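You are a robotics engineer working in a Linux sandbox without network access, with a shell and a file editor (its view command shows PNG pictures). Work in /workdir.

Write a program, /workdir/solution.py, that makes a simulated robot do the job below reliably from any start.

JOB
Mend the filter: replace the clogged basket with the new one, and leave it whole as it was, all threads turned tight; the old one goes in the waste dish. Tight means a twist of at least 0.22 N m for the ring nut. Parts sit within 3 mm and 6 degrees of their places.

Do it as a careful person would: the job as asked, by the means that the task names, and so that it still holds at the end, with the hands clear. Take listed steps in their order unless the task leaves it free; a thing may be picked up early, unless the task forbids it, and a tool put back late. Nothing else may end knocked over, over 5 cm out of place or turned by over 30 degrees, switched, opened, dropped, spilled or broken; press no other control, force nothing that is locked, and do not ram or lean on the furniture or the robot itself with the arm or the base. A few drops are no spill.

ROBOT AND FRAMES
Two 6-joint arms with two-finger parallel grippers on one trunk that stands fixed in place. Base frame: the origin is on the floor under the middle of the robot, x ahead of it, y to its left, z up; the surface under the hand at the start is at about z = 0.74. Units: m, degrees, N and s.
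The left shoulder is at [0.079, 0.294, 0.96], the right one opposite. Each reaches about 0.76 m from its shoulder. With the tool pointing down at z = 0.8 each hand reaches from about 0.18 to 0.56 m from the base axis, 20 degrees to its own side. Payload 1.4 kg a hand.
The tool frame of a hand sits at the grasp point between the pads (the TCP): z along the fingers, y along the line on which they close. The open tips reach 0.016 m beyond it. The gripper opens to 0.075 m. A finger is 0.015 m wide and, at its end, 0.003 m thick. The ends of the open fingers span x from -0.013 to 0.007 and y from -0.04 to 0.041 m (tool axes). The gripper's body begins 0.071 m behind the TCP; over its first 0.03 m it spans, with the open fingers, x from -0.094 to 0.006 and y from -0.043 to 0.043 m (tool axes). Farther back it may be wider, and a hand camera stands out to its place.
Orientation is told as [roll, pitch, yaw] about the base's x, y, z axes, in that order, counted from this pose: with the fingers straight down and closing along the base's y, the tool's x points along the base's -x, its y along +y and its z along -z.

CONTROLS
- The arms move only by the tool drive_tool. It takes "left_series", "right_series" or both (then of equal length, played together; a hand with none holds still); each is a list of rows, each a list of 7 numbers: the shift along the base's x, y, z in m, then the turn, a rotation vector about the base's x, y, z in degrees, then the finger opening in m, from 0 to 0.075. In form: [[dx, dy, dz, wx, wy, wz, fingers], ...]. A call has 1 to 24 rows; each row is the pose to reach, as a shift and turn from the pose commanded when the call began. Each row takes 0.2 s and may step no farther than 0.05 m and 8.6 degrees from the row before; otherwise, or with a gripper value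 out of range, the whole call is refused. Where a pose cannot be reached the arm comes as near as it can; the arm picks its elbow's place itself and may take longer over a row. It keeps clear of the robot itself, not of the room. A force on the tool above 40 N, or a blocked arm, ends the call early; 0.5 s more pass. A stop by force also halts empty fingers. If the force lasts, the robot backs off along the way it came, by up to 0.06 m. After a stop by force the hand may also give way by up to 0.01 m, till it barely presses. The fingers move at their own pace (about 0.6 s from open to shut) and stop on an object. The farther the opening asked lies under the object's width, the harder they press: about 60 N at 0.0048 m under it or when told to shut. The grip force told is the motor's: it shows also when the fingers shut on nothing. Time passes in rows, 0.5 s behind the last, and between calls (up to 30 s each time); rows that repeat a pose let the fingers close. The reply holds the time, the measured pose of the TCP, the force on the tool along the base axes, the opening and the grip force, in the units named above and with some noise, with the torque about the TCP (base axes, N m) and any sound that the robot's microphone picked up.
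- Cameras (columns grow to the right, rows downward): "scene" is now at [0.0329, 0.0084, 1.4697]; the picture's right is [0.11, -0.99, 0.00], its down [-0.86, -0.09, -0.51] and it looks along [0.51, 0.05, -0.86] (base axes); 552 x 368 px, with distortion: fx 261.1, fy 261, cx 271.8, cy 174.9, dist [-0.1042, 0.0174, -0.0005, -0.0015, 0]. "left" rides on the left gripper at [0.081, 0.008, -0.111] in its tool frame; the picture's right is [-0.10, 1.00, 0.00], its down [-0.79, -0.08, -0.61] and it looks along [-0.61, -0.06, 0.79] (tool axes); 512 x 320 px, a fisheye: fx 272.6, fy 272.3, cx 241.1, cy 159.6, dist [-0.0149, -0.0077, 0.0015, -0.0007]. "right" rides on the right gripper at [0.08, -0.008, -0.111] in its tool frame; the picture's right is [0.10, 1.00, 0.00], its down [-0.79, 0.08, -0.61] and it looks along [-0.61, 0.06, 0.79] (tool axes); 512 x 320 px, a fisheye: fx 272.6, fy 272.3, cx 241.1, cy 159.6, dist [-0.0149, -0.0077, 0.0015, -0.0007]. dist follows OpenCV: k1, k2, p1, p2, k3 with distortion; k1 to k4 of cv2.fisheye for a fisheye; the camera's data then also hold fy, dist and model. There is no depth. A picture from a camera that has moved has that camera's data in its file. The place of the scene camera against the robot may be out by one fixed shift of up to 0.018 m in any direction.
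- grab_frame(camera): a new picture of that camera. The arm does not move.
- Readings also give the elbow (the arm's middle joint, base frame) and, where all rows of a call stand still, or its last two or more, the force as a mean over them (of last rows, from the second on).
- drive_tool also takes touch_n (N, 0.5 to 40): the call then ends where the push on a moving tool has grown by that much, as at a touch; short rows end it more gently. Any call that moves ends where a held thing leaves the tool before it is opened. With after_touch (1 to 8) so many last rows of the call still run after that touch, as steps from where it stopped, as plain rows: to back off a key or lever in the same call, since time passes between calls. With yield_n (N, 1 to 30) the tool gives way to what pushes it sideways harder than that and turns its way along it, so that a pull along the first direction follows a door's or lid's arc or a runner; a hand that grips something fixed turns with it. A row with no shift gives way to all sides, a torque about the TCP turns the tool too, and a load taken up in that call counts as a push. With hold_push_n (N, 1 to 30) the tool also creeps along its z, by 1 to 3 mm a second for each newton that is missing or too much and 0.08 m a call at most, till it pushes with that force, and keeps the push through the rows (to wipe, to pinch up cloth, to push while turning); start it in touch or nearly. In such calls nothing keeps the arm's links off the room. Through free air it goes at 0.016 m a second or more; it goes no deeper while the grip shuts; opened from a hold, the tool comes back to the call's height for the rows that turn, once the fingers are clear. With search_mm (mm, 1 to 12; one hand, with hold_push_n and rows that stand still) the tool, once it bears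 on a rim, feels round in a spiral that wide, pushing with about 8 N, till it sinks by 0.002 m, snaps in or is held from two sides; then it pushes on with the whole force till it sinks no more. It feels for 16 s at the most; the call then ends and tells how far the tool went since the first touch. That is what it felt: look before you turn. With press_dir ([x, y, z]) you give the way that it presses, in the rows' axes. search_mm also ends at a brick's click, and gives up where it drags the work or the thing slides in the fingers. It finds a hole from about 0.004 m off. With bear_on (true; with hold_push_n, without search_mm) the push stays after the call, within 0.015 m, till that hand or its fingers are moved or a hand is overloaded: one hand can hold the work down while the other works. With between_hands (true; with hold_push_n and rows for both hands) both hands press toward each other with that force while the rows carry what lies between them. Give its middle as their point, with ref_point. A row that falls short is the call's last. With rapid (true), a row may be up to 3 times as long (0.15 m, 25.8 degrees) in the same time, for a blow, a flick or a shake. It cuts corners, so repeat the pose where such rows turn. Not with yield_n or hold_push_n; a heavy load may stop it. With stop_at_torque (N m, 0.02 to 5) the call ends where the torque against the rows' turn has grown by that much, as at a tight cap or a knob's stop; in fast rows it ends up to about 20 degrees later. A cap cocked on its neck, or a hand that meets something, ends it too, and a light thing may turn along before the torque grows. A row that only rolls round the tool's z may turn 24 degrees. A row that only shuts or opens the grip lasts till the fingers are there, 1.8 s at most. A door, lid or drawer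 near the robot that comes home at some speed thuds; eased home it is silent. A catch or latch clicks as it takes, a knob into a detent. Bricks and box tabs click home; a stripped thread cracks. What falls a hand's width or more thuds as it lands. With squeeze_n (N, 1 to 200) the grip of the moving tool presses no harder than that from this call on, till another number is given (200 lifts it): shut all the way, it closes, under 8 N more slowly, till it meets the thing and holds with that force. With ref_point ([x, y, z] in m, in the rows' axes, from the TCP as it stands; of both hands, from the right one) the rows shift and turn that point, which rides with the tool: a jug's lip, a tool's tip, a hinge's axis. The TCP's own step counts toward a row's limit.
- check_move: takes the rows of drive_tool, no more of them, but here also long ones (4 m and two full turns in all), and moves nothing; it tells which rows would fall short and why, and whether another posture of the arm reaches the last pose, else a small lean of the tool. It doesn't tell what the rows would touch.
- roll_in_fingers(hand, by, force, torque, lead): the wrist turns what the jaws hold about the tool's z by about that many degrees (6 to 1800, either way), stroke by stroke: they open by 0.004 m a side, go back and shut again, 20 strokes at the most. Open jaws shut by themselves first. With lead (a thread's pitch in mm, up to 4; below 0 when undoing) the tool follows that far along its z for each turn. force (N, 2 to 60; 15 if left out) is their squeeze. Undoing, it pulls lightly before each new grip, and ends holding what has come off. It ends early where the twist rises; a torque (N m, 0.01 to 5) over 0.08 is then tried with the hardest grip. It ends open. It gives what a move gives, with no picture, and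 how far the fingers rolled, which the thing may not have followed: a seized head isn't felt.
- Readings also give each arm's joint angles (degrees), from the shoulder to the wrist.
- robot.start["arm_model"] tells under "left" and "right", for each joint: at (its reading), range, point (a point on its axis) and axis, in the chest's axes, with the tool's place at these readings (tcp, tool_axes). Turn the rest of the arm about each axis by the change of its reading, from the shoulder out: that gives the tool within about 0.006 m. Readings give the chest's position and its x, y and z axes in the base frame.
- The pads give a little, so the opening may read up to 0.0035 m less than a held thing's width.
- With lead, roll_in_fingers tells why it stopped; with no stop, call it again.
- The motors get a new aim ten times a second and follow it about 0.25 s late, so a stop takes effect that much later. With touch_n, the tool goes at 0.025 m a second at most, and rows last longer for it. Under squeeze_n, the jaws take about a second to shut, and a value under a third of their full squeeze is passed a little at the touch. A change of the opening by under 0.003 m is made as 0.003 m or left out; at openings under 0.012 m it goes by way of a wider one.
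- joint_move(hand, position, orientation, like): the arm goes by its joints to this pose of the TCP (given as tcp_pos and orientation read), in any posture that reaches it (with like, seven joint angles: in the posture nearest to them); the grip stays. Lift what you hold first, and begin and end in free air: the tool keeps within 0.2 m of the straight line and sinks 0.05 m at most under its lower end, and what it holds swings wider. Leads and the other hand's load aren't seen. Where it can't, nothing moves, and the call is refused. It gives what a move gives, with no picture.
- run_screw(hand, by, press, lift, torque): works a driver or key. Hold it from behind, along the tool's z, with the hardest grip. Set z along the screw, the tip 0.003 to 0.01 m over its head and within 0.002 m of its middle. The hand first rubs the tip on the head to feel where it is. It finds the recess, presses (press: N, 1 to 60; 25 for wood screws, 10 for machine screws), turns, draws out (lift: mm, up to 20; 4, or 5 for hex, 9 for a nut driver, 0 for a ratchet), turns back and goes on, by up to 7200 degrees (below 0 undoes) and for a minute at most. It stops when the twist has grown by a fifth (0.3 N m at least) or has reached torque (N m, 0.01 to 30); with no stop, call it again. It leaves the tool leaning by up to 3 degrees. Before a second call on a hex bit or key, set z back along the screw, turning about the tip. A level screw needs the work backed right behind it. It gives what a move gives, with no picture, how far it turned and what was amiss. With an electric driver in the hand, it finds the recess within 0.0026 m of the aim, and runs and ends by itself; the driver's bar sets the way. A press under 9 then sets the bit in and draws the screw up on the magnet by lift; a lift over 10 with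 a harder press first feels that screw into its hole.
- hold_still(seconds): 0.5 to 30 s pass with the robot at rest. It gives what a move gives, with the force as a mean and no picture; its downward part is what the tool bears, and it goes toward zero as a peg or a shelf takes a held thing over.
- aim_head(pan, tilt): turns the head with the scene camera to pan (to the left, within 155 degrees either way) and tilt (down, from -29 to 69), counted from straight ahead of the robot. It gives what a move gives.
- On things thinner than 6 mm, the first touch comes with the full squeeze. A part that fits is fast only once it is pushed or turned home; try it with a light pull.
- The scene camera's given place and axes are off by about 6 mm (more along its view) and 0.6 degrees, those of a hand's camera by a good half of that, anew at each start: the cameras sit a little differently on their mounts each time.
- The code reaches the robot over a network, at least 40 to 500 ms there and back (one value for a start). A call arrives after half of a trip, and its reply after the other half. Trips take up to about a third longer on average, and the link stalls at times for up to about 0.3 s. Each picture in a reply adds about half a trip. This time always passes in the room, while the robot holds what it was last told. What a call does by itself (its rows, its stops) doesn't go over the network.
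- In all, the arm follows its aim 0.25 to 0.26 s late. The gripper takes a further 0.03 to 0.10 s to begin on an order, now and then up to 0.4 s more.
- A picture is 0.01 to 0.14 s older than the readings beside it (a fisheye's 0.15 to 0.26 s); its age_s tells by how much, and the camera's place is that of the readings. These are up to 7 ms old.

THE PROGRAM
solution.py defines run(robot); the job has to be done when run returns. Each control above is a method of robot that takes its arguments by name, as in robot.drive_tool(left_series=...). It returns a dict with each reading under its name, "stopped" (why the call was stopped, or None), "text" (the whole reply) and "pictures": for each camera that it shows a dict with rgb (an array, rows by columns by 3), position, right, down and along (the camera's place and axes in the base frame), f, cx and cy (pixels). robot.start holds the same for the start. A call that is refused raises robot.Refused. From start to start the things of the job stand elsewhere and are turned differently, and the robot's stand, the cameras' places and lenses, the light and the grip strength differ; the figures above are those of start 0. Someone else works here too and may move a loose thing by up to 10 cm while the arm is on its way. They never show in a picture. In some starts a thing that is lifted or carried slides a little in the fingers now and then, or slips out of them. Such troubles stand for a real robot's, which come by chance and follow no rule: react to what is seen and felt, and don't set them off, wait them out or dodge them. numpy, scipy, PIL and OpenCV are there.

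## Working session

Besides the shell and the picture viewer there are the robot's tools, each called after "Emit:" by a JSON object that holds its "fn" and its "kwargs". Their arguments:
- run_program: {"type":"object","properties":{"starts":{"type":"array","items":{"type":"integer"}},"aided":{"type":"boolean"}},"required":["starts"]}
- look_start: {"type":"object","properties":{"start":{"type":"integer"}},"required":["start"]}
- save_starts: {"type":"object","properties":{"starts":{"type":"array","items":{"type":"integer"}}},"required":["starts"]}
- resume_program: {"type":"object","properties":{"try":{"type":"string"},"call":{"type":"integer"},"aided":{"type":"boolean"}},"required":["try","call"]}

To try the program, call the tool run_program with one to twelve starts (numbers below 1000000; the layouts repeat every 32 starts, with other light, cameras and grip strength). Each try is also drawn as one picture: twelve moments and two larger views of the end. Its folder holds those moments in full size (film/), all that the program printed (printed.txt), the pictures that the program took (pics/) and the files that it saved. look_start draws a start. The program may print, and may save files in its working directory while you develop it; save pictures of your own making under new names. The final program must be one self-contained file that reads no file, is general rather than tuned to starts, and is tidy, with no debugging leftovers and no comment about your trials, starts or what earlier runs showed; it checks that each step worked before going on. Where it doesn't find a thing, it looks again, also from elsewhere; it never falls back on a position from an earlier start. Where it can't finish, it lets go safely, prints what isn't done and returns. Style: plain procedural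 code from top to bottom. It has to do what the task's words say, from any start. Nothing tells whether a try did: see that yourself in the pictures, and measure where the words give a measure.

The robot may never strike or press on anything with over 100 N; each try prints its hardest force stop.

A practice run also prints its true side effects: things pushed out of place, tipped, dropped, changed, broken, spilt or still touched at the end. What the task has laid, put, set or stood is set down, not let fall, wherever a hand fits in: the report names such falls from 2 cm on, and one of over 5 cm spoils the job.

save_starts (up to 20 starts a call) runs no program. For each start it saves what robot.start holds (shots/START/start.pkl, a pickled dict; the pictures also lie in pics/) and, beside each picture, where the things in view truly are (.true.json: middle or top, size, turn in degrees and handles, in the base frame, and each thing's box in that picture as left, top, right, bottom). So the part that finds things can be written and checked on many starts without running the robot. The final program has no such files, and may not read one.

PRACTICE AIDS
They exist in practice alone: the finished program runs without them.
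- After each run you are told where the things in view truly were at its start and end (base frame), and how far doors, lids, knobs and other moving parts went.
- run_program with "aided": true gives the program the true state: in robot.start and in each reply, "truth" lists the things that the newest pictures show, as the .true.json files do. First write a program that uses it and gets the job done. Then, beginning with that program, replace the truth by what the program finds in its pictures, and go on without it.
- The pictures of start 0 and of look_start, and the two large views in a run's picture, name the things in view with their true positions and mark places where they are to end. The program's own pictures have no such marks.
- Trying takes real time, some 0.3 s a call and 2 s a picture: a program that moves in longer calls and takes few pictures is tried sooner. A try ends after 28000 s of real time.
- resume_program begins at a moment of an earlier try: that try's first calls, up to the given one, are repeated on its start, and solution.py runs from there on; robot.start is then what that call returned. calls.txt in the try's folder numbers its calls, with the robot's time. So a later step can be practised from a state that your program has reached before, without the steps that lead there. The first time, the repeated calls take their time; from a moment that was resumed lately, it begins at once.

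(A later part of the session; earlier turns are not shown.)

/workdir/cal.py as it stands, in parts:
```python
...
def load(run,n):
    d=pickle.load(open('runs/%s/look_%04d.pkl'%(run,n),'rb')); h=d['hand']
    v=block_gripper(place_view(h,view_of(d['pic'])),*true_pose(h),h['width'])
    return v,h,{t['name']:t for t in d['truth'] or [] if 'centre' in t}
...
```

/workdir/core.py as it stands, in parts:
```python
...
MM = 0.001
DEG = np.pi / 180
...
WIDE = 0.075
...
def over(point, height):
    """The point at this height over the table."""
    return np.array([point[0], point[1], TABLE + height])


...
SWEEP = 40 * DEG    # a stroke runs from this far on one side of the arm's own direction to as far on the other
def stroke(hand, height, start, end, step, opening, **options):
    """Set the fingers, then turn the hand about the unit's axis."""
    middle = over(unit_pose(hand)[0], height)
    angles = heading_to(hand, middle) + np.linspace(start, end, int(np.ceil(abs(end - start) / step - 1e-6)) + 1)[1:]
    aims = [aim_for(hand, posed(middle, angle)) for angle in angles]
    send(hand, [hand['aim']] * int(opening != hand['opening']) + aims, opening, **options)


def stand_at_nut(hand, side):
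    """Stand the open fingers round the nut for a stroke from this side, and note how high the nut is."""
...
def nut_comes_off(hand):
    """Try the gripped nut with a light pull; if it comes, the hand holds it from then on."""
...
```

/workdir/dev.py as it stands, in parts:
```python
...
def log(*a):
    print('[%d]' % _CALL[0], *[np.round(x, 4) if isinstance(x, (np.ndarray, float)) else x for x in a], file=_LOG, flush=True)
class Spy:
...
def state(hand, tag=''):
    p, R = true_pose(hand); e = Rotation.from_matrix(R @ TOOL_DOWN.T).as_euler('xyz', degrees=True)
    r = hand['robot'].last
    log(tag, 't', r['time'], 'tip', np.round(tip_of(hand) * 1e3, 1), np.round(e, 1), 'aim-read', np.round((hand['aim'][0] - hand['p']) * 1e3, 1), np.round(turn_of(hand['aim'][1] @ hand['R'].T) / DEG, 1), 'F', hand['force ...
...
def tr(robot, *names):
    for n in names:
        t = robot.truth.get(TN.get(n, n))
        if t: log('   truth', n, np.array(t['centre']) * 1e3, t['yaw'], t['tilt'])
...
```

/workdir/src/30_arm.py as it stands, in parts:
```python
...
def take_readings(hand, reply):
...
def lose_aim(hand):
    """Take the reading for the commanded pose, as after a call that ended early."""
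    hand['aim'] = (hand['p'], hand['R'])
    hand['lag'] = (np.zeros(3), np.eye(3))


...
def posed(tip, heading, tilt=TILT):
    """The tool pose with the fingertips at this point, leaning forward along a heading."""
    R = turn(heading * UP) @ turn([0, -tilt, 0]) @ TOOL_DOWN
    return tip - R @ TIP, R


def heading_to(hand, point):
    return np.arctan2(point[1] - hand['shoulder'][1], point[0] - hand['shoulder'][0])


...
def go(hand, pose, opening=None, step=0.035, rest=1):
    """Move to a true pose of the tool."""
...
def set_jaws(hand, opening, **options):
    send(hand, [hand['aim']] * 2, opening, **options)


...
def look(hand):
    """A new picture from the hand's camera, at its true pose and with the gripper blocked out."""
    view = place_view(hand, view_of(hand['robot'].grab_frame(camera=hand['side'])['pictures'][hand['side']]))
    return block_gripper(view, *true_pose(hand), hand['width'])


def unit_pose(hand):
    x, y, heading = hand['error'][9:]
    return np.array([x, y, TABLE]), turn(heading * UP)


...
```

```bash
cd /workdir && grep -vE "^\[[0-9]+\] +(fit|foot|turn|truth|NUT)" runs/025_start105/log.txt | grep -v "right hand would" | tail -22 | cut -c1-200; grep -h "check" runs/0*/log.txt | sed -E 's/^\[[0-9]+\] +//; s/row [0-9, ]+//g; s/short by.*//' | sort | uniq -c | sort -rn | head; cat runs/024_start110/calls.txt | sed -n 1,100p | cut -c1-150
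```

```text
[3] == get_ready []
[6]   search 8 2 0.6s match 0.78 n 120 [525.9127  19.6583 740.3003] 72.0841
[6]   search 1 1 0.1s match 0.85 n 30 [ 383.0741 -204.4613  739.9804] 82.8664
[18]   poses [403. 275.] 1 14.1s sc 163 match 0.89 tilt 1 [379. 304. 793.] | alt sc -14 match 0.45 tilt 94 [404. 283. 756.]
[18] FOUND new basket [378.7067 303.6091 792.7373] tilt 1.3194 match 0.8881
[19] == put_aside ['ring nut']
[95] PULL 70.1392 79.4961 80.5471
[112] == put_aside ['dome']
[144] == put_aside ['splash cone']
[174] == put_aside ['strainer']
[198] == throw_away []
[217]   search 1 1 0.2s match 0.91 n 36 [ 380.412  -206.9236  739.8531] 83.1515
[299] FAILED there is no room for the clogged basket
[303] STAND clogged basket [562.2814 434.5859 740.    ] swing 0.0 tilt 30.0 of 28.8007
[316] down t 439.2 tip [565.6 434.  805.7] [ -0.3 -30.8  15.3] aim-read [-1.  -0.6 -3.8] [-0.2  0.3 -0. ] F [-0.3  0.7  0.5] T [0.   0.03 0.01] w 0.0745 0.1
    165 check left hand would fall short: (: joint 4 at its end (1 is at the shoulder); 
    116 check left hand would fall short: (: the arm would meet the robot's body; 
     42 check right hand would fall short: (: the arm would meet the other arm; 
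     18 check left hand would fall short: (: joint 4 at its end (1 is at the shoulder); short b
      4 check left hand would fall short: (: joint 4 at its end (1 is at the shoulder); shor
1 0.0 s grab_frame
2 0.2 s grab_frame
3 4.2 s drive_tool
4 8.2 s drive_tool
5 9.4 s aim_head
6 9.4 s grab_frame
7 13.8 s drive_tool
8 13.9 s grab_frame
9 16.1 s drive_tool
10 16.2 s grab_frame
11 19.3 s drive_tool
12 19.3 s grab_frame
13 23.0 s drive_tool
14 23.0 s grab_frame
15 26.4 s drive_tool
16 26.5 s grab_frame
17 28.7 s drive_tool
18 28.7 s grab_frame
19 40.9 s check_move
20 43.6 s drive_tool
21 43.7 s grab_frame
22 45.3 s drive_tool
23 45.4 s grab_frame
24 46.8 s drive_tool
25 46.9 s grab_frame
26 47.7 s drive_tool
27 48.5 s drive_tool
28 53.1 s drive_tool
29 56.1 s drive_tool
30 56.1 s grab_frame
31 57.0 s drive_tool
32 62.2 s drive_tool
33 65.2 s drive_tool
34 65.2 s grab_frame
35 70.2 s drive_tool
36 73.1 s drive_tool
37 73.2 s grab_frame
38 74.1 s drive_tool
39 78.9 s drive_tool
40 81.8 s drive_tool
41 81.9 s grab_frame
42 86.8 s drive_tool
43 89.8 s drive_tool
44 89.8 s grab_frame
45 94.8 s drive_tool
46 97.8 s drive_tool
47 97.8 s grab_frame
48 98.7 s drive_tool
49 99.5 s drive_tool
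50 104.5 s drive_tool
51 108.3 s drive_tool
52 108.3 s grab_frame
53 113.2 s drive_tool
54 116.2 s drive_tool
55 116.3 s grab_frame
56 121.0 s drive_tool
57 124.4 s drive_tool
58 124.5 s grab_frame
59 129.4 s drive_tool
60 132.3 s drive_tool
61 132.4 s grab_frame
62 137.3 s drive_tool
63 140.1 s drive_tool
64 140.1 s grab_frame
65 145.1 s drive_tool
66 148.1 s drive_tool
67 148.1 s grab_frame
68 153.0 s drive_tool
69 156.4 s drive_tool
70 156.5 s grab_frame
71 157.3 s drive_tool
72 158.1 s drive_tool
73 158.9 s drive_tool
74 163.9 s drive_tool
75 166.8 s drive_tool
76 166.9 s grab_frame
77 167.8 s drive_tool
78 172.5 s drive_tool
79 175.5 s drive_tool
80 175.6 s grab_frame
81 175.7 s grab_frame
82 178.2 s drive_tool
83 180.2 s drive_tool
84 180.3 s grab_frame
85 182.6 s drive_tool
86 182.6 s grab_frame
87 185.7 s drive_tool
88 185.8 s grab_frame
89 187.0 s drive_tool
90 187.1 s grab_frame
91 187.2 s grab_frame
92 188.5 s drive_tool
93 190.7 s drive_tool
94 190.8 s grab_frame
95 193.1 s drive_tool
96 193.1 s grab_frame
97 196.2 s drive_tool
98 196.3 s grab_frame
99 197.6 s drive_tool
100 197.6 s grab_frame
```

```bash
cd /workdir && ls runs/024_start110 runs/024_start110/film | head -40; cat runs/024_start110/printed.txt; grep -E "NUT|PULL" runs/025_start110/log.txt | head -20 | cut -c1-100; grep -E "turn t" runs/025_start110/log.txt | head -18 | cut -c1-220
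cat > tmp/probe.py <<'E'
import numpy as np
def run(robot):
    s = robot.start
    print(s['text'])
    r = robot.grab_frame(camera='left')
    for t in r.get('truth', []):
        print(t.get('name'), t.get('centre'), t.get('yaw'), t.get('tilt'))
    r = robot.grab_frame(camera='scene')
    for t in r.get('truth', []):
        print(t.get('name'), t.get('centre'), t.get('yaw'), t.get('tilt'))
E
cp tmp/probe.py solution.py
```

```text
runs/024_start110:
calls.txt
film
film.png
pics
printed.txt
solution.py

runs/024_start110/film:
00_0s.png
01_16s.png
02_29s.png
03_53s.png
04_79s.png
05_95s.png
06_121s.png
07_137s.png
08_164s.png
09_193s.png
10_217s.png
11_248s.png
Trying again: the filter unit is not where it was.
Trying again: the filter unit is not where it was.
Trying again: the filter unit is not where it was.
Trying again: the filter unit is not where it was.
Trying again: the filter unit is not where it was.
Trying again: the filter unit is not where it was.
Trying again: the filter unit is not where it was.
Stopped: the filter unit is not where it was. Still to do: open the filter, change the baskets, put the filter together, tighten the ring nut.
[25] NUT 64.3688 unit [507.4012  32.3755] 40.1298
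[30] NUT 64.775 unit [507.886  32.725] 39.1244
[34] NUT 65.11 unit [507.9499  33.5473] 39.2298
[37] NUT 65.5922 unit [507.3381  33.4013] 39.141
[40] NUT 66.0358 unit [506.9542  33.4885] 39.2688
[48] NUT 66.3694 unit [508.6891  32.6722] 38.9808
[53] NUT 66.874 unit [508.2469  33.1081] 40.261
[63] NUT 67.2549 unit [507.6669  33.2382] 38.8553
[67] NUT 67.7935 unit [507.8026  32.8098] 39.1277
[70] NUT 68.2622 unit [507.5862  33.2434] 39.3786
[73] NUT 68.597 unit [508.1312  33.6404] 40.5178
[76] NUT 68.9417 unit [507.692   33.5101] 39.5829
[80] NUT 69.4556 unit [507.7807  33.6829] 39.1702
[84] NUT 69.959 unit [507.9019  33.758 ] 38.9029
[88] NUT 70.2967 unit [506.9144  32.3228] 39.9604
[95] NUT 70.1821 unit [507.8087  33.9071] 39.4909
[101] PULL 70.1821 79.1362 79.4644
[487] NUT 71.0307 unit [506.752   30.4738] 41.799
[494] NUT 70.7755 unit [506.8073  29.8432] 41.1112
[499] NUT 70.3764 unit [507.0688  29.8616] 41.4717
[28] turn t 55.0 tip [506.6  31.7 807.9] [  0.2 -30.2   7.9] aim-read [-0.1  2.1 -3.3] [0.2 0.4 1.2] F [-2.3  2.2 -0.4] T [ 0.17  0.14 -0.12] w 0.0615 19.7
[32] turn t 64.1 tip [507.8  32.4 808.7] [  0.1 -29.7   7.6] aim-read [ 0.8  0.8 -2.3] [-0.1 -0.1  1.4] F [ 3.2 -1.4 -1.5] T [ 0.46  0.27 -0.06] w 0.0607 19.2
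[35] turn t 72.0 tip [508.   33.1 808.5] [ -0.1 -29.8   8.1] aim-read [ 0.5  0.6 -2. ] [0.2 0.1 1.1] F [ 1.3  0.  -1.6] T [ 0.44  0.16 -0.1 ] w 0.0615 19.7
[38] turn t 79.8 tip [509.1  33.9 808.7] [  0.1 -30.    7.4] aim-read [ 0.   0.2 -2.4] [-0.3  0.2  1.6] F [ 2.1 -3.  -0.3] T [ 0.61  0.24 -0.08] w 0.0607 19.7
[46] turn t 91.6 tip [504.9  32.6 811. ] [  0.1 -29.7   8.1] aim-read [2.1 1.1 2.4] [-0.1 -0.6  0.9] F [-2.2  0.4  0.6] T [ 0.42  0.13 -0.08] w 0.0615 19.4
[51] turn t 101.2 tip [508.5  31.7 810.8] [ -0.  -29.5   8.2] aim-read [ 0.5 -0.  -1. ] [-0.   0.   0.7] F [-2.9  1.4 -0.7] T [ 0.16 -0.06 -0.06] w 0.0607 19.2
[61] turn t 114.5 tip [506.7  32.8 809. ] [ -0.3 -29.4   8.7] aim-read [ 1.3  2.2 -0.2] [ 0.5 -0.6  0.7] F [-2.6  1.7 -1.2] T [ 0.06 -0.08 -0.1 ] w 0.0615 20.0
[65] turn t 123.3 tip [506.3  32.7 810.7] [ -0.2 -29.1   8. ] aim-read [ 2.5  0.6 -1.3] [ 0.  -0.4  1. ] F [-3.1  0.4 -1.3] T [ 0.36  0.01 -0.05] w 0.0608 19.8
[68] turn t 131.3 tip [508.9  32.8 811.2] [ -0.3 -30.    7.9] aim-read [ 0.2  1.2 -1.6] [0.  0.3 1. ] F [ 0.4  0.2 -1. ] T [ 0.47  0.19 -0.08] w 0.0615 18.8
[71] turn t 139.4 tip [507.8  32.2 811. ] [ -0.  -29.6   8.1] aim-read [ 0.6  1.6 -1.2] [-0.1  0.   0.6] F [-2.1  1.1  1. ] T [ 0.3  -0.04 -0.08] w 0.0607 19.6
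[74] turn t 147.4 tip [508.3  34.1 810.5] [  0.  -29.9   7.9] aim-read [ 0.   1.  -1.5] [0.1 0.2 1.1] F [-1.2  0.2 -0.3] T [ 0.42  0.05 -0.07] w 0.0615 19.5
[78] turn t 156.0 tip [507.8  31.7 813. ] [ -0.5 -29.9   7.8] aim-read [ 0.2  1.3 -1.4] [0.3 0.2 1.2] F [ 2.  -1.  -0.4] T [ 0.43  0.29 -0.1 ] w 0.0606 20.0
[82] turn t 164.8 tip [508.5  33.5 812.8] [ -0.1 -29.9   7.5] aim-read [-0.   1.7 -0.7] [-0.1  0.2  1.5] F [ 1.6 -2.9 -1.4] T [ 0.53  0.11 -0.05] w 0.0615 19.5
[86] turn t 173.8 tip [507.   32.5 814.5] [ -0.8 -29.6   9.1] aim-read [ 1.4  2.3 -2.1] [0.9 0.1 0.4] F [-1.9  0.8  0.5] T [-0.05  0.04 -0.06] w 0.0606 19.9
[93] turn t 184.9 tip [505.7  32.7 814.9] [ -0.1 -29.6   9.2] aim-read [ 0.4  0.1 -0.5] [ 0.3 -0.1  0.1] F [-3.2  3.4 -1.2] T [-0.03  0.   -0.06] w 0.0615 20.0
[98] turn t 194.5 tip [506.4  33.  813.9] [ -1.5 -29.3   9.5] aim-read [ 1.6  2.2 -0.9] [ 1.1 -0.1  0.3] F [-3.2  1.7 -0.4] T [-0.06 -0.01 -0.02] w 0.0612 19.5
[492] turn t 643.3 tip [508.2  30.3 816.2] [  0.4 -29.9 -70.2] aim-read [-1.3 -0.5 -4.2] [-0.2  0.4 -1. ] F [ 3.  -0.7  0.3] T [-0.19  0.36  0.07] w 0.0614 20.2
[497] turn t 652.8 tip [508.   32.3 812.8] [  0.5 -30.  -70.1] aim-read [-2.7 -3.2 -3.9] [-0.1  0.6 -1.2] F [ 1.9 -0.9 -0.9] T [0.05 0.1  0.11] w 0.0609 18.7
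```

Emit:
{"fn": "resume_program", "kwargs": {"try": "024_start110", "call": 78, "aided": true}}

```text
start 110: the program ran to its end; ended at 173 s after 2 calls; force stops 0; side effects: sf nut is still touched; picture: runs/026_start110/film.png
truly, at the start (base frame, m): suction filter unit middle [0.506, 0.029, 0.783], turned -140.0 degrees; new basket middle [0.487, 0.263, 0.791], turned 51.0 degrees; coarse strainer middle [0.506, 0.029, 0.822], turned -140.0 degrees; splash cone middle [0.506, 0.029, 0.853], turned -140.0 degrees; filter dome middle [0.506, 0.029, 0.848], turned -140.0 degrees; ring nut middle [0.506, 0.029, 0.816], turned -140.0 degrees; waste dish top [0.512, -0.199, 0.746], turned -89.0 degrees; waste dish middle [0.512, -0.199, 0.753], turned -89.0 degrees; blue spares tray middle [0.484, 0.297, 0.745], turned -62.0 degrees
truly, at the end (base frame, m): suction filter unit middle [0.489, 0.029, 0.783], turned -107.0 degrees; new basket middle [0.487, 0.263, 0.791], turned 51.0 degrees; coarse strainer middle [0.489, 0.029, 0.822], turned -108.0 degrees; splash cone middle [0.49, 0.029, 0.853], turned -108.0 degrees; filter dome middle [0.489, 0.029, 0.848], turned -106.0 degrees; ring nut middle [0.489, 0.029, 0.822], turned -80.0 degrees; clogged basket middle [0.489, 0.029, 0.821], turned -108.0 degrees; waste dish top [0.512, -0.199, 0.746], turned -89.0 degrees; waste dish middle [0.512, -0.199, 0.753], turned -89.0 degrees; blue spares tray middle [0.484, 0.297, 0.745], turned -62.0 degrees; suction filter leaflet middle [0.804, -0.004, 0.873], turned -94.0 degrees
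time: 172.5
left_tcp_pos: [0.4897, 0.0333, 0.8296]
left_orientation: [1.7, -25.8, 5.4]
left_wrist_force: [-2.5, 1.3, -2.1]
left_torque: [-0.01, 0.16, -0.7]
left_width: 0.0612
left_finger_force: 21.7
left_joint angles: [34.6, 48.0, 0.0, 71.4, 41.3, 107.6, 37.4]
left_elbow: [0.238, 0.1771, 1.1368]
right_tcp_pos: [0.2712, -0.464, 0.9978]
right_orientation: [-0.1, -14.8, -30.0]
right_wrist_force: [0.8, 0.7, 0.1]
right_torque: [0.02, 0.01, 0.0]
right_width: 0.075
right_finger_force: 0.0
right_joint angles: [-37.8, -5.0, 0.0, 104.5, 65.7, 88.1, -7.5]
right_elbow: [0.058, -0.298, 1.223]
left joints allow a turn about the tool's z of: [160.0, -70.0]
chest position: [0.0001, 0.0001, 0.96]
chest axes: [[1.0, 0.0, 0.0], [0.0, 1.0, 0.0], [0.0, 0.0, 1.0]]
head pan, tilt: [9.9, 55.1]
suction filter unit [0.489, 0.029, 0.783] -107.0 0
new basket [0.487, 0.263, 0.791] 51.0 0
coarse strainer [0.489, 0.029, 0.822] -108.0 0
splash cone [0.49, 0.029, 0.853] -108.0 0
filter dome [0.489, 0.029, 0.848] -106.0 0
ring nut [0.489, 0.029, 0.822] -80.0 0
clogged basket [0.489, 0.029, 0.821] -108.0 0
waste dish None -89.0 None
waste dish [0.512, -0.199, 0.753] -89.0 0
blue spares tray [0.484, 0.297, 0.745] -62.0 0
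suction filter leaflet [0.804, -0.004, 0.873] -94.0 0
suction filter unit [0.489, 0.029, 0.783] -107.0 0
new basket [0.487, 0.263, 0.791] 51.0 0
coarse strainer [0.489, 0.029, 0.822] -108.0 0
splash cone [0.49, 0.029, 0.853] -108.0 0
filter dome [0.489, 0.029, 0.848] -106.0 0
ring nut [0.489, 0.029, 0.822] -80.0 0
clogged basket [0.489, 0.029, 0.821] -108.0 0
waste dish None -89.0 None
waste dish [0.512, -0.199, 0.753] -89.0 0
blue spares tray [0.484, 0.297, 0.745] -62.0 0
suction filter leaflet [0.804, -0.004, 0.873] -94.0 0
```

Emit:
{"fn": "resume_program", "kwargs": {"try": "024_start110", "call": 77, "aided": true}}

```text
start 110: the program ran to its end; ended at 168 s after 2 calls; force stops 0; side effects: none; picture: runs/027_start110/film.png
truly, at the start (base frame, m): suction filter unit middle [0.506, 0.029, 0.783], turned -140.0 degrees; new basket middle [0.487, 0.263, 0.791], turned 51.0 degrees; coarse strainer middle [0.506, 0.029, 0.822], turned -140.0 degrees; splash cone middle [0.506, 0.029, 0.853], turned -140.0 degrees; filter dome middle [0.506, 0.029, 0.848], turned -140.0 degrees; ring nut middle [0.506, 0.029, 0.816], turned -140.0 degrees; waste dish top [0.512, -0.199, 0.746], turned -89.0 degrees; waste dish middle [0.512, -0.199, 0.753], turned -89.0 degrees; blue spares tray middle [0.484, 0.297, 0.745], turned -62.0 degrees
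truly, at the end (base frame, m): suction filter unit middle [0.506, 0.029, 0.783], turned -140.0 degrees; new basket middle [0.487, 0.263, 0.791], turned 51.0 degrees; coarse strainer middle [0.506, 0.029, 0.822], turned -140.0 degrees; splash cone middle [0.506, 0.029, 0.853], turned -140.0 degrees; filter dome middle [0.506, 0.03, 0.848], turned -138.0 degrees; ring nut middle [0.506, 0.029, 0.822], turned -115.0 degrees; clogged basket middle [0.506, 0.029, 0.821], turned -140.0 degrees; waste dish top [0.512, -0.199, 0.746], turned -89.0 degrees; waste dish middle [0.512, -0.199, 0.753], turned -89.0 degrees; blue spares tray middle [0.484, 0.297, 0.745], turned -62.0 degrees; suction filter leaflet middle [0.804, -0.004, 0.873], turned -94.0 degrees
time: 167.8
left_tcp_pos: [0.5031, 0.0397, 0.8294]
left_orientation: [-1.4, -28.4, -68.4]
left_wrist_force: [-1.5, -0.1, -0.4]
left_torque: [-0.01, 0.02, 0.0]
left_width: 0.0745
left_finger_force: 0.1
left_joint angles: [27.1, 48.2, 0.0, 71.7, 38.9, 70.6, -38.0]
left_elbow: [0.253, 0.2011, 1.1358]
right_tcp_pos: [0.2713, -0.464, 0.9978]
right_orientation: [-0.1, -14.8, -30.0]
right_wrist_force: [0.8, 0.7, 0.1]
right_torque: [0.03, 0.01, 0.0]
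right_width: 0.075
right_finger_force: 0.0
right_joint angles: [-37.8, -5.0, 0.0, 104.5, 65.7, 88.1, -7.5]
right_elbow: [0.058, -0.298, 1.223]
left joints allow a turn about the tool's z of: [80.0, -160.0]
chest position: [0.0001, 0.0001, 0.96]
chest axes: [[1.0, 0.0, 0.0], [0.0, 1.0, 0.0], [0.0, 0.0, 1.0]]
head pan, tilt: [9.9, 55.1]
suction filter unit [0.506, 0.029, 0.783] -140.0 0
new basket [0.487, 0.263, 0.791] 51.0 0
coarse strainer [0.506, 0.029, 0.822] -140.0 0
splash cone [0.506, 0.029, 0.853] -140.0 0
filter dome [0.506, 0.03, 0.848] -138.0 0
ring nut [0.506, 0.029, 0.822] -115.0 0
clogged basket [0.506, 0.029, 0.821] -140.0 0
waste dish [0.512, -0.199, 0.753] -89.0 0
blue spares tray [0.484, 0.297, 0.745] -62.0 0
suction filter leaflet [0.804, -0.004, 0.873] -94.0 0
suction filter unit [0.506, 0.029, 0.783] -140.0 0
new basket [0.487, 0.263, 0.791] 51.0 0
coarse strainer [0.506, 0.029, 0.822] -140.0 0
splash cone [0.506, 0.029, 0.853] -140.0 0
filter dome [0.506, 0.03, 0.848] -138.0 0
ring nut [0.506, 0.029, 0.822] -115.0 0
clogged basket [0.506, 0.029, 0.821] -140.0 0
waste dish None -89.0 None
waste dish [0.512, -0.199, 0.753] -89.0 0
blue spares tray [0.484, 0.297, 0.745] -62.0 0
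suction filter leaflet [0.804, -0.004, 0.873] -94.0 0
```

Emit:
{"fn": "resume_program", "kwargs": {"try": "024_start110", "call": 74, "aided": true}}

```text
start 110: the program ran to its end; ended at 164 s after 2 calls; force stops 0; side effects: sf nut is still touched; picture: runs/028_start110/film.png
truly, at the start (base frame, m): suction filter unit middle [0.506, 0.029, 0.783], turned -140.0 degrees; new basket middle [0.487, 0.263, 0.791], turned 51.0 degrees; coarse strainer middle [0.506, 0.029, 0.822], turned -140.0 degrees; splash cone middle [0.506, 0.029, 0.853], turned -140.0 degrees; filter dome middle [0.506, 0.029, 0.848], turned -140.0 degrees; ring nut middle [0.506, 0.029, 0.816], turned -140.0 degrees; waste dish top [0.512, -0.199, 0.746], turned -89.0 degrees; waste dish middle [0.512, -0.199, 0.753], turned -89.0 degrees; blue spares tray middle [0.484, 0.297, 0.745], turned -62.0 degrees
truly, at the end (base frame, m): suction filter unit middle [0.506, 0.029, 0.783], turned -140.0 degrees; new basket middle [0.487, 0.263, 0.791], turned 51.0 degrees; coarse strainer middle [0.506, 0.029, 0.822], turned -140.0 degrees; splash cone middle [0.506, 0.029, 0.853], turned -140.0 degrees; filter dome middle [0.507, 0.03, 0.848], turned -138.0 degrees; ring nut middle [0.507, 0.031, 0.828], turned -114.0 degrees; clogged basket middle [0.506, 0.029, 0.821], turned -140.0 degrees; waste dish top [0.512, -0.199, 0.746], turned -89.0 degrees; waste dish middle [0.512, -0.199, 0.753], turned -89.0 degrees; blue spares tray middle [0.484, 0.297, 0.745], turned -62.0 degrees; suction filter leaflet middle [0.804, -0.004, 0.873], turned -94.0 degrees
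time: 163.9
left_tcp_pos: [0.4997, 0.0322, 0.8324]
left_orientation: [0.0, -29.0, 10.4]
left_wrist_force: [-3.3, 1.8, -1.6]
left_torque: [-0.05, 0.01, -0.05]
left_width: 0.0605
left_finger_force: 19.7
left_joint angles: [34.7, 47.6, 0.0, 72.2, 38.7, 110.1, 41.2]
left_elbow: [0.237, 0.1781, 1.1378]
right_tcp_pos: [0.2712, -0.4641, 0.9978]
right_orientation: [-0.1, -14.8, -30.0]
right_wrist_force: [0.9, 0.7, 0.1]
right_torque: [0.03, 0.01, 0.0]
right_width: 0.075
right_finger_force: 0.0
right_joint angles: [-37.8, -5.0, 0.0, 104.5, 65.7, 88.1, -7.5]
right_elbow: [0.058, -0.298, 1.223]
left joints allow a turn about the tool's z of: [160.0, -70.0]
chest position: [0.0001, 0.0001, 0.96]
chest axes: [[1.0, 0.0, 0.0], [0.0, 1.0, 0.0], [0.0, 0.0, 1.0]]
head pan, tilt: [9.9, 55.1]
suction filter unit [0.506, 0.029, 0.783] -140.0 0
new basket [0.487, 0.263, 0.791] 51.0 0
coarse strainer [0.506, 0.029, 0.822] -140.0 0
splash cone [0.506, 0.029, 0.853] -140.0 0
filter dome [0.507, 0.03, 0.848] -138.0 0
ring nut [0.507, 0.031, 0.828] -114.0 1
clogged basket [0.506, 0.029, 0.821] -140.0 0
waste dish None -89.0 None
waste dish [0.512, -0.199, 0.753] -89.0 0
blue spares tray [0.484, 0.297, 0.745] -62.0 0
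suction filter leaflet [0.804, -0.004, 0.873] -94.0 0
suction filter unit [0.506, 0.029, 0.783] -140.0 0
new basket [0.487, 0.263, 0.791] 51.0 0
coarse strainer [0.506, 0.029, 0.822] -140.0 0
splash cone [0.506, 0.029, 0.853] -140.0 0
filter dome [0.507, 0.03, 0.848] -138.0 0
ring nut [0.507, 0.031, 0.828] -114.0 1
clogged basket [0.506, 0.029, 0.821] -140.0 0
waste dish None -89.0 None
waste dish [0.512, -0.199, 0.753] -89.0 0
blue spares tray [0.484, 0.297, 0.745] -62.0 0
suction filter leaflet [0.804, -0.004, 0.873] -94.0 0
```

Emit:
{"fn": "resume_program", "kwargs": {"try": "024_start110", "call": 68, "aided": true}}

```text
start 110: the program ran to its end; ended at 153 s after 2 calls; force stops 0; side effects: sf nut is still touched; picture: runs/029_start110/film.png
truly, at the start (base frame, m): suction filter unit middle [0.506, 0.029, 0.783], turned -140.0 degrees; new basket middle [0.487, 0.263, 0.791], turned 51.0 degrees; coarse strainer middle [0.506, 0.029, 0.822], turned -140.0 degrees; splash cone middle [0.506, 0.029, 0.853], turned -140.0 degrees; filter dome middle [0.506, 0.029, 0.848], turned -140.0 degrees; ring nut middle [0.506, 0.029, 0.816], turned -140.0 degrees; waste dish top [0.512, -0.199, 0.746], turned -89.0 degrees; waste dish middle [0.512, -0.199, 0.753], turned -89.0 degrees; blue spares tray middle [0.484, 0.297, 0.745], turned -62.0 degrees
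truly, at the end (base frame, m): suction filter unit middle [0.506, 0.029, 0.783], turned -140.0 degrees; new basket middle [0.487, 0.263, 0.791], turned 51.0 degrees; coarse strainer middle [0.506, 0.029, 0.822], turned -140.0 degrees; splash cone middle [0.506, 0.029, 0.853], turned -140.0 degrees; filter dome middle [0.506, 0.029, 0.848], turned -140.0 degrees; ring nut middle [0.506, 0.029, 0.822], turned 165.0 degrees; clogged basket middle [0.506, 0.029, 0.821], turned -140.0 degrees; waste dish top [0.512, -0.199, 0.746], turned -89.0 degrees; waste dish middle [0.512, -0.199, 0.753], turned -89.0 degrees; blue spares tray middle [0.484, 0.297, 0.745], turned -62.0 degrees; suction filter leaflet middle [0.804, -0.004, 0.873], turned -94.0 degrees
time: 153.0
left_tcp_pos: [0.5022, 0.0332, 0.827]
left_orientation: [1.3, -28.7, 9.2]
left_wrist_force: [-3.4, 1.3, -1.1]
left_torque: [0.15, -0.04, -0.09]
left_width: 0.0615
left_finger_force: 19.1
left_joint angles: [34.6, 49.2, 0.0, 70.5, 39.6, 110.4, 40.3]
left_elbow: [0.241, 0.1751, 1.1328]
right_tcp_pos: [0.2712, -0.464, 0.9977]
right_orientation: [-0.1, -14.8, -30.0]
right_wrist_force: [0.9, 0.6, 0.1]
right_torque: [0.03, 0.01, 0.0]
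right_width: 0.075
right_finger_force: 0.0
right_joint angles: [-37.8, -5.0, 0.0, 104.5, 65.7, 88.1, -7.5]
right_elbow: [0.058, -0.298, 1.223]
left joints allow a turn about the tool's z of: [160.0, -70.0]
chest position: [0.0001, 0.0001, 0.96]
chest axes: [[1.0, 0.0, 0.0], [0.0, 1.0, 0.0], [0.0, 0.0, 1.0]]
head pan, tilt: [9.9, 55.1]
suction filter unit [0.506, 0.029, 0.783] -140.0 0
new basket [0.487, 0.263, 0.791] 51.0 0
coarse strainer [0.506, 0.029, 0.822] -140.0 0
splash cone [0.506, 0.029, 0.853] -140.0 0
filter dome [0.506, 0.029, 0.848] -140.0 0
ring nut [0.506, 0.029, 0.822] 165.0 0
clogged basket [0.506, 0.029, 0.821] -140.0 0
waste dish None -89.0 None
waste dish [0.512, -0.199, 0.753] -89.0 0
blue spares tray [0.484, 0.297, 0.745] -62.0 0
suction filter leaflet [0.804, -0.004, 0.873] -94.0 0
suction filter unit [0.506, 0.029, 0.783] -140.0 0
new basket [0.487, 0.263, 0.791] 51.0 0
coarse strainer [0.506, 0.029, 0.822] -140.0 0
splash cone [0.506, 0.029, 0.853] -140.0 0
filter dome [0.506, 0.029, 0.848] -140.0 0
ring nut [0.506, 0.029, 0.822] 165.0 0
clogged basket [0.506, 0.029, 0.821] -140.0 0
waste dish None -89.0 None
waste dish [0.512, -0.199, 0.753] -89.0 0
blue spares tray [0.484, 0.297, 0.745] -62.0 0
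suction filter leaflet [0.804, -0.004, 0.873] -94.0 0
```

```bash
cd /workdir && cat mkr && cat exp16.py | head -40; grep -h -A1 "PULL" runs/01[5-9]*/log.txt runs/02*/log.txt 2>/dev/null | grep PULL | awk '{print $3,$4,$5}' | awk '{printf "%.1f %.1f %s\n",$1,$2,$3}' | sort -n | awk '{printf "%s | ", $0} END{print ""}'; grep -l stop_at_torque exp*.py
```

```text
#!/usr/bin/env python3
"mkr RUN N exp.py : build a solution that can restore the state saved with look N"
import sys,pickle,base64,subprocess
run,n,exp=sys.argv[1:4]
d=pickle.load(open('runs/%s/look_%04d.pkl'%(run,int(n)),'rb')); d.pop('pic')
open('/workdir/tmp/saved.py','w').write('''import base64
SAVED = _pk.loads(base64.b64decode(%r))
def restore(robot):
    _CALL[0] = %d
    for t in SAVED['truth'] or []:
        if 'centre' in t: robot.truth[t['name']] = t
    h = dict(SAVED['hand'], robot=robot)
    robot.last = dict(time=0, left_finger_force=0, right_finger_force=0)
    return h
'''%(base64.b64encode(pickle.dumps(d)),int(n)))
subprocess.run(['./mk','tmp/saved.py',exp])
_send = send
_DROP = dict(rng=None, trips=0, plan=None)
def send(hand, aims, opening=None, **options):
    if _DROP['rng'] is None:
        rng = _DROP['rng'] = np.random.default_rng(int(abs(hand['robot'].start['left_tcp_pos'][0] * 1e5 + hand['robot'].start['left_tcp_pos'][1] * 1e7)) + SEED)
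        _DROP['plan'] = [(str(n), int(rng.integers(2)) if 'basket' not in n else 0) for n in rng.choice(list(PARTS), NDROP, replace=False)]
        _DROP['seen'] = {}
        log('PLAN', _DROP['plan'])
    held = hand['held']
    if held and not held['askew'] and len(aims) >= 3 and length((aims[-1][0] - hand['aim'][0])[:2]) > 0.07:
        name = held['name']
        back = int('basket' not in name and 'new basket' in hand['bench']['mounted'])
        if (name, back) in _DROP['plan']:
            _DROP['plan'].remove((name, back))
            k = max(1, int(_DROP['rng'].uniform(0.1, 0.9) * len(aims)))
            rows = rows_for(hand, aims[:24]); key = hand['side'] + '_series'
            for i, row in enumerate(rows[key]):
                if i >= k - 1: row[6] = min(0.075, PARTS[name]['width'] + 0.01)
            rows[key] = rows[key][:k + 2]
            take_readings(hand, hand['robot'].drive_tool(**rows)); lose_aim(hand)
            log('DROP', name, held_pose(hand)[0] * 1e3)
            return _send(hand, [hand['aim']] * 3, 0)
    return _send(hand, aims, opening, **options)
SEED, NDROP = 0, 2
69.8 76.0 75.6811 | 69.9 75.5 76.5464 | 69.9 76.5 77.4703 | 70.0 75.2 75.9975 | 70.1 75.9 76.8284 | 70.1 76.4 75.6557 | 70.1 77.4 77.252 | 70.1 78.6 80.4556 | 70.1 79.5 80.5471 | 70.1 80.9 81.4682 | 70.1 81.8 81.68 | 70.2 74.8 77.9393 | 70.2 75.8 75.141 | 70.2 77.2 76.6266 | 70.2 79.1 79.4644 | 70.3 76.8 77.09 | 70.3 77.0 78.9607 | 70.3 77.4 78.8989 | 70.3 77.7 77.7421 | 70.3 78.0 77.82 | 70.3 80.0 77.1027 | 70.3 80.3 80.1701 | 70.4 70.7 70.3398 | 70.4 73.6 70.4182 | 70.4 75.0 76.7635 | 70.4 75.3 76.5336 | 70.4 75.6 76.6835 | 70.4 76.9 76.5294 | 70.4 76.9 76.5338 | 70.4 77.3 76.2775 | 70.4 77.3 76.3963 | 70.4 77.3 77.1655 | 70.4 77.7 78.7962 | 70.4 79.0 79.0697 | 70.4 79.5 81.0411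 | 70.5 75.3 75.3239 | 70.5 75.5 75.7511 | 70.5 76.1 75.8465 | 70.5 76.2 76.3865 | 70.5 76.9 76.8461 | 70.5 77.0 76.3148 | 70.5 77.4 78.2564 | 70.5 77.5 78.0605 | 70.5 78.2 80.6451 | 70.5 79.5 79.6139 | 70.5 79.6 77.8493 | 70.6 70.4 70.2614 | 70.6 75.6 76.9011 | 70.6 76.0 76.0007 | 70.6 76.9 77.9522 | 70.6 80.2 80.2178 | 70.8 78.7 77.2863 | 71.0 77.5 76.6616 | 
```

```bash
cd /workdir && python3 - <<'E'
import pickle
d=pickle.load(open('runs/025_start110/look_0025.pkl','rb'))
print(d['hand'].keys())
import base64
open('tmp/model.py','w').write("import base64\nHAND0 = _pk.loads(base64.b64decode(%r))\n" % base64.b64encode(pickle.dumps(d['hand'])))
E
cat > exp17.py <<'E'
def run(robot):
    robot = Spy(robot)
    hand = dict(HAND0, robot=robot)
    take_readings(hand, robot.start); lose_aim(hand); hand['opening'] = WIDE
    hand['bench']['mounted']['ring nut'] = 70.3 * MM
    def tell(tag):
        state(hand, tag); look(hand); tr(robot, 'ring nut', 'unit')
    tell('begin')
    height = stand_at_nut(hand, -SWEEP)
    tell('at')
    stroke(hand, height + 0.5 * MM, -SWEEP, SWEEP, 5 * DEG, 0, squeeze_n=20, stop_at_torque=0.15)
    tell('turned')
    log('comes off', nut_comes_off(hand))
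    tell('pulled')
    if not hand['held']:
        set_jaws(hand, WIDE)
        for k in range(2):
            go(hand, posed(over(unit_pose(hand)[0], height), heading_to(hand, unit_pose(hand)[0]) - SWEEP), WIDE)
            height = stand_at_nut(hand, -SWEEP)
            stroke(hand, height + 0.5 * MM, -SWEEP, SWEEP, 5 * DEG, 0, squeeze_n=20, stop_at_torque=0.15)
            tell('turned')
            log('comes off', nut_comes_off(hand))
            tell('pulled')
            if hand['held']: break
            set_jaws(hand, WIDE)
E
./mk tmp/model.py exp17.py
```

```text
dict_keys(['side', 'model', 'opening', 'error', 'chest', 'held', 'bench', 'mount', 'q', 'p', 'R', 'width', 'force', 'torque', 'shoulder', 'aim', 'lag', 'q_seen', 'cov'])
```

Emit:
{"fn": "resume_program", "kwargs": {"try": "024_start110", "call": 77, "aided": true}}

```text
start 110: the program ran to its end; ended at 173 s after 10 calls; force stops 0; side effects: sf nut is still touched; picture: runs/030_start110/film.png
truly, at the start (base frame, m): suction filter unit middle [0.506, 0.029, 0.783], turned -140.0 degrees; new basket middle [0.487, 0.263, 0.791], turned 51.0 degrees; coarse strainer middle [0.506, 0.029, 0.822], turned -140.0 degrees; splash cone middle [0.506, 0.029, 0.853], turned -140.0 degrees; filter dome middle [0.506, 0.029, 0.848], turned -140.0 degrees; ring nut middle [0.506, 0.029, 0.816], turned -140.0 degrees; waste dish top [0.512, -0.199, 0.746], turned -89.0 degrees; waste dish middle [0.512, -0.199, 0.753], turned -89.0 degrees; blue spares tray middle [0.484, 0.297, 0.745], turned -62.0 degrees
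truly, at the end (base frame, m): suction filter unit middle [0.506, 0.029, 0.783], turned -140.0 degrees; new basket middle [0.487, 0.263, 0.791], turned 51.0 degrees; coarse strainer middle [0.506, 0.029, 0.822], turned -140.0 degrees; splash cone middle [0.506, 0.03, 0.853], turned -140.0 degrees; seal ring middle [0.506, 0.029, 0.817], turned -138.0 degrees; filter dome middle [0.506, 0.03, 0.848], turned -138.0 degrees; ring nut middle [0.505, 0.03, 0.83], turned -114.0 degrees; clogged basket middle [0.506, 0.029, 0.821], turned -140.0 degrees; waste dish top [0.512, -0.199, 0.746], turned -89.0 degrees; waste dish middle [0.512, -0.199, 0.753], turned -89.0 degrees; blue spares tray middle [0.484, 0.297, 0.745], turned -62.0 degrees; suction filter leaflet middle [0.804, -0.004, 0.873], turned -94.0 degrees
```

```bash
cd /workdir && d=$(ls -d runs/* | tail -1); echo $d; cat $d/printed.txt; grep -v " fit " $d/log.txt | cut -c1-210
```

```text
runs/030_start110
[0] begin t 167.8 tip [507.2  33.9 815.8] [  0.4 -30.1 -71. ] aim-read [0. 0. 0.] [0. 0. 0.] F [-1.5 -0.1 -0.4] T [-0.01  0.02  0.  ] w 0.0745 0.1
[1]    truth ring nut [506.  29. 822.] -115.0 0
[1]    truth unit [506.  29. 783.] -140.0 0
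[2] NUT 70.1145 unit [507.5426  32.6051] 40.3195
[2]    truth ring nut [506.  29. 822.] -115.0 0
[2]    truth unit [506.  29. 783.] -140.0 0
[2] at t 167.8 tip [507.8  32.8 816.1] [  0.5 -30.4 -71.2] aim-read [0. 0. 0.] [0. 0. 0.] F [-1.5 -0.1 -0.4] T [-0.01  0.02  0.  ] w 0.0745 0.1
[3]    truth ring nut [506.  29. 822.] -115.0 0
[3]    truth unit [506.  29. 783.] -140.0 0
[4] STOP stopped in row 4 (left hand): the torque grew by the amount asked; the commanded pose is now the measured one
[4] TEXT stopped in row 4 (left hand): the torque grew by the amount asked; the commanded pose is now the measured one
[4] turned t 170.0 tip [508.3  31.1 816.1] [  0.2 -30.3 -68.3] aim-read [0. 0. 0.] [0. 0. 0.] F [-0.8  0.7 -0.6] T [-0.18  0.21  0.02] w 0.0615 18.6
[5]    truth ring nut [506.  29. 822.] -114.0 0
[5]    truth unit [506.  29. 783.] -140.0 0
[8] PULL 70.1145 80.4612 77.8565
[8]    truth ring nut [505.  30. 830.] -114.0 1
[8]    truth unit [506.  29. 783.] -140.0 0
[9] comes off True
[9] pulled t 172.7 tip [507.6  32.2 823.1] [ -0.2 -29.6 -68.1] aim-read [ 0.6 -0.6  3.5] [-0.4 -0.6 -0. ] F [ 0.3  0.  -0.8] T [-0.01  0.    0.01] w 0.0615 18.9
[10]    truth ring nut [505.  30. 830.] -114.0 1
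[10]    truth unit [506.  29. 783.] -140.0 0
```

```bash
cd /workdir && cat > exp17.py <<'E'
def run(robot):
    robot = Spy(robot)
    hand = dict(HAND0, robot=robot)
    take_readings(hand, robot.start); lose_aim(hand); hand['opening'] = WIDE
    hand['bench']['mounted']['ring nut'] = 70.3 * MM
    def tell(tag):
        state(hand, tag); look(hand); tr(robot, 'ring nut', 'unit')
    height = stand_at_nut(hand, -SWEEP)
    angles = np.linspace(-SWEEP, SWEEP, 9)
    for a, b in zip(angles, angles[1:]):
        stroke(hand, height + 0.5 * MM, a, b, 5 * DEG, 0, squeeze_n=20)
        tell('step')
        if abs(hand['torque'][2]) > 0.4: break
    log('comes off', nut_comes_off(hand))
    tell('pulled')
E
./mk tmp/model.py exp17.py
```

```text
(no output)
```

Emit:
{"fn": "resume_program", "kwargs": {"try": "024_start110", "call": 77, "aided": true}}

```text
start 110: the program ran to its end; ended at 174 s after 10 calls; force stops 0; side effects: sf nut is still touched; picture: runs/031_start110/film.png
truly, at the start (base frame, m): suction filter unit middle [0.506, 0.029, 0.783], turned -140.0 degrees; new basket middle [0.487, 0.263, 0.791], turned 51.0 degrees; coarse strainer middle [0.506, 0.029, 0.822], turned -140.0 degrees; splash cone middle [0.506, 0.029, 0.853], turned -140.0 degrees; filter dome middle [0.506, 0.029, 0.848], turned -140.0 degrees; ring nut middle [0.506, 0.029, 0.816], turned -140.0 degrees; waste dish top [0.512, -0.199, 0.746], turned -89.0 degrees; waste dish middle [0.512, -0.199, 0.753], turned -89.0 degrees; blue spares tray middle [0.484, 0.297, 0.745], turned -62.0 degrees
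truly, at the end (base frame, m): suction filter unit middle [0.506, 0.03, 0.783], turned -139.0 degrees; new basket middle [0.487, 0.263, 0.791], turned 51.0 degrees; coarse strainer middle [0.506, 0.03, 0.822], turned -139.0 degrees; splash cone middle [0.506, 0.03, 0.853], turned -139.0 degrees; filter dome middle [0.506, 0.03, 0.848], turned -138.0 degrees; ring nut middle [0.506, 0.03, 0.823], turned -109.0 degrees; clogged basket middle [0.506, 0.03, 0.821], turned -139.0 degrees; waste dish top [0.512, -0.199, 0.746], turned -89.0 degrees; waste dish middle [0.512, -0.199, 0.753], turned -89.0 degrees; blue spares tray middle [0.484, 0.297, 0.745], turned -62.0 degrees; suction filter leaflet middle [0.804, -0.004, 0.873], turned -94.0 degrees
```

```bash
cd /workdir && d=$(ls -d runs/* | tail -1); echo $d; cat $d/printed.txt; grep -v " fit " $d/log.txt | cut -c1-210
```

```text
runs/031_start110
[1] NUT 70.1129 unit [507.4391  32.5546] 40.3261
[1]    truth ring nut [506.  29. 822.] -115.0 0
[1]    truth unit [506.  29. 783.] -140.0 0
[4] step t 171.4 tip [508.8  31.5 813.8] [  0.4 -30.4 -64.7] aim-read [-3.4  0.7  0.6] [0.4 0.4 3.7] F [-1.2  1.7  1. ] T [-0.02  0.12 -0.74] w 0.0615 19.7
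[5]    truth ring nut [506.  30. 822.] -112.0 0
[5]    truth unit [506.  30. 783.] -139.0 0
[8] PULL 70.1129 70.8821 70.4596
[8]    truth ring nut [505.  30. 823.] -110.0 1
[8]    truth unit [506.  30. 783.] -139.0 0
[9] comes off False
[9] pulled t 173.9 tip [508.8  30.9 813.2] [ -0.3 -30.2 -62.3] aim-read [-3.1  0.9  2.1] [ 0.5 -0.5  0.8] F [0.9 0.  0.2] T [ 0.   -0.01 -0.03] w 0.0615 18.7
[10]    truth ring nut [506.  30. 823.] -109.0 1
[10]    truth unit [506.  30. 783.] -139.0 0
```

```bash
cd /workdir && grep -E "^\[|left_tcp|left_wrist_force|left_torque|left_orient|sound|heard" runs/031_start110/text.txt | paste -sd' ' | sed 's/ \[\([0-9]*\)\] drive/\n[\1] drive/g' | cut -c1-260
```

```text
[2] drive_tool {} [1]  left_tcp_pos: [0.5047, 0.0403, 0.8285] left_orientation: [-1.5, -28.4, -68.3] left_wrist_force: [-1.6, 0.3, 0.9] left_torque: [0.02, -0.01, 0.02]
[3] drive_tool {} [1]  left_tcp_pos: [0.5035, 0.0391, 0.8285] left_orientation: [-1.6, -28.3, -68.3] left_wrist_force: [-5.0, 2.1, 0.1] left_torque: [0.03, -0.06, -0.01]
[4] drive_tool {'squeeze_n': 20} [3]  left_tcp_pos: [0.5037, 0.0381, 0.8269] left_orientation: [-1.2, -28.4, -62.1] left_wrist_force: [-1.2, 1.7, 1.0] left_torque: [-0.02, 0.12, -0.74]
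[6] drive_tool {} [1]  left_tcp_pos: [0.5043, 0.039, 0.827] left_orientation: [-1.3, -28.3, -61.9] left_wrist_force: [-2.4, 2.0, -1.7] left_torque: [-0.06, 0.15, -0.59]
[7] drive_tool {} [1]  left_tcp_pos: [0.5034, 0.0383, 0.828] left_orientation: [-1.7, -28.1, -60.2] left_wrist_force: [-0.1, 0.2, -2.1] left_torque: [-0.03, -0.07, 0.0]
[9] drive_tool {} [1]  left_tcp_pos: [0.5034, 0.0379, 0.8278] left_orientation: [-2.1, -28.0, -58.8] left_wrist_force: [0.9, 0.0, 0.2] left_torque: [0.0, -0.01, -0.03]
```

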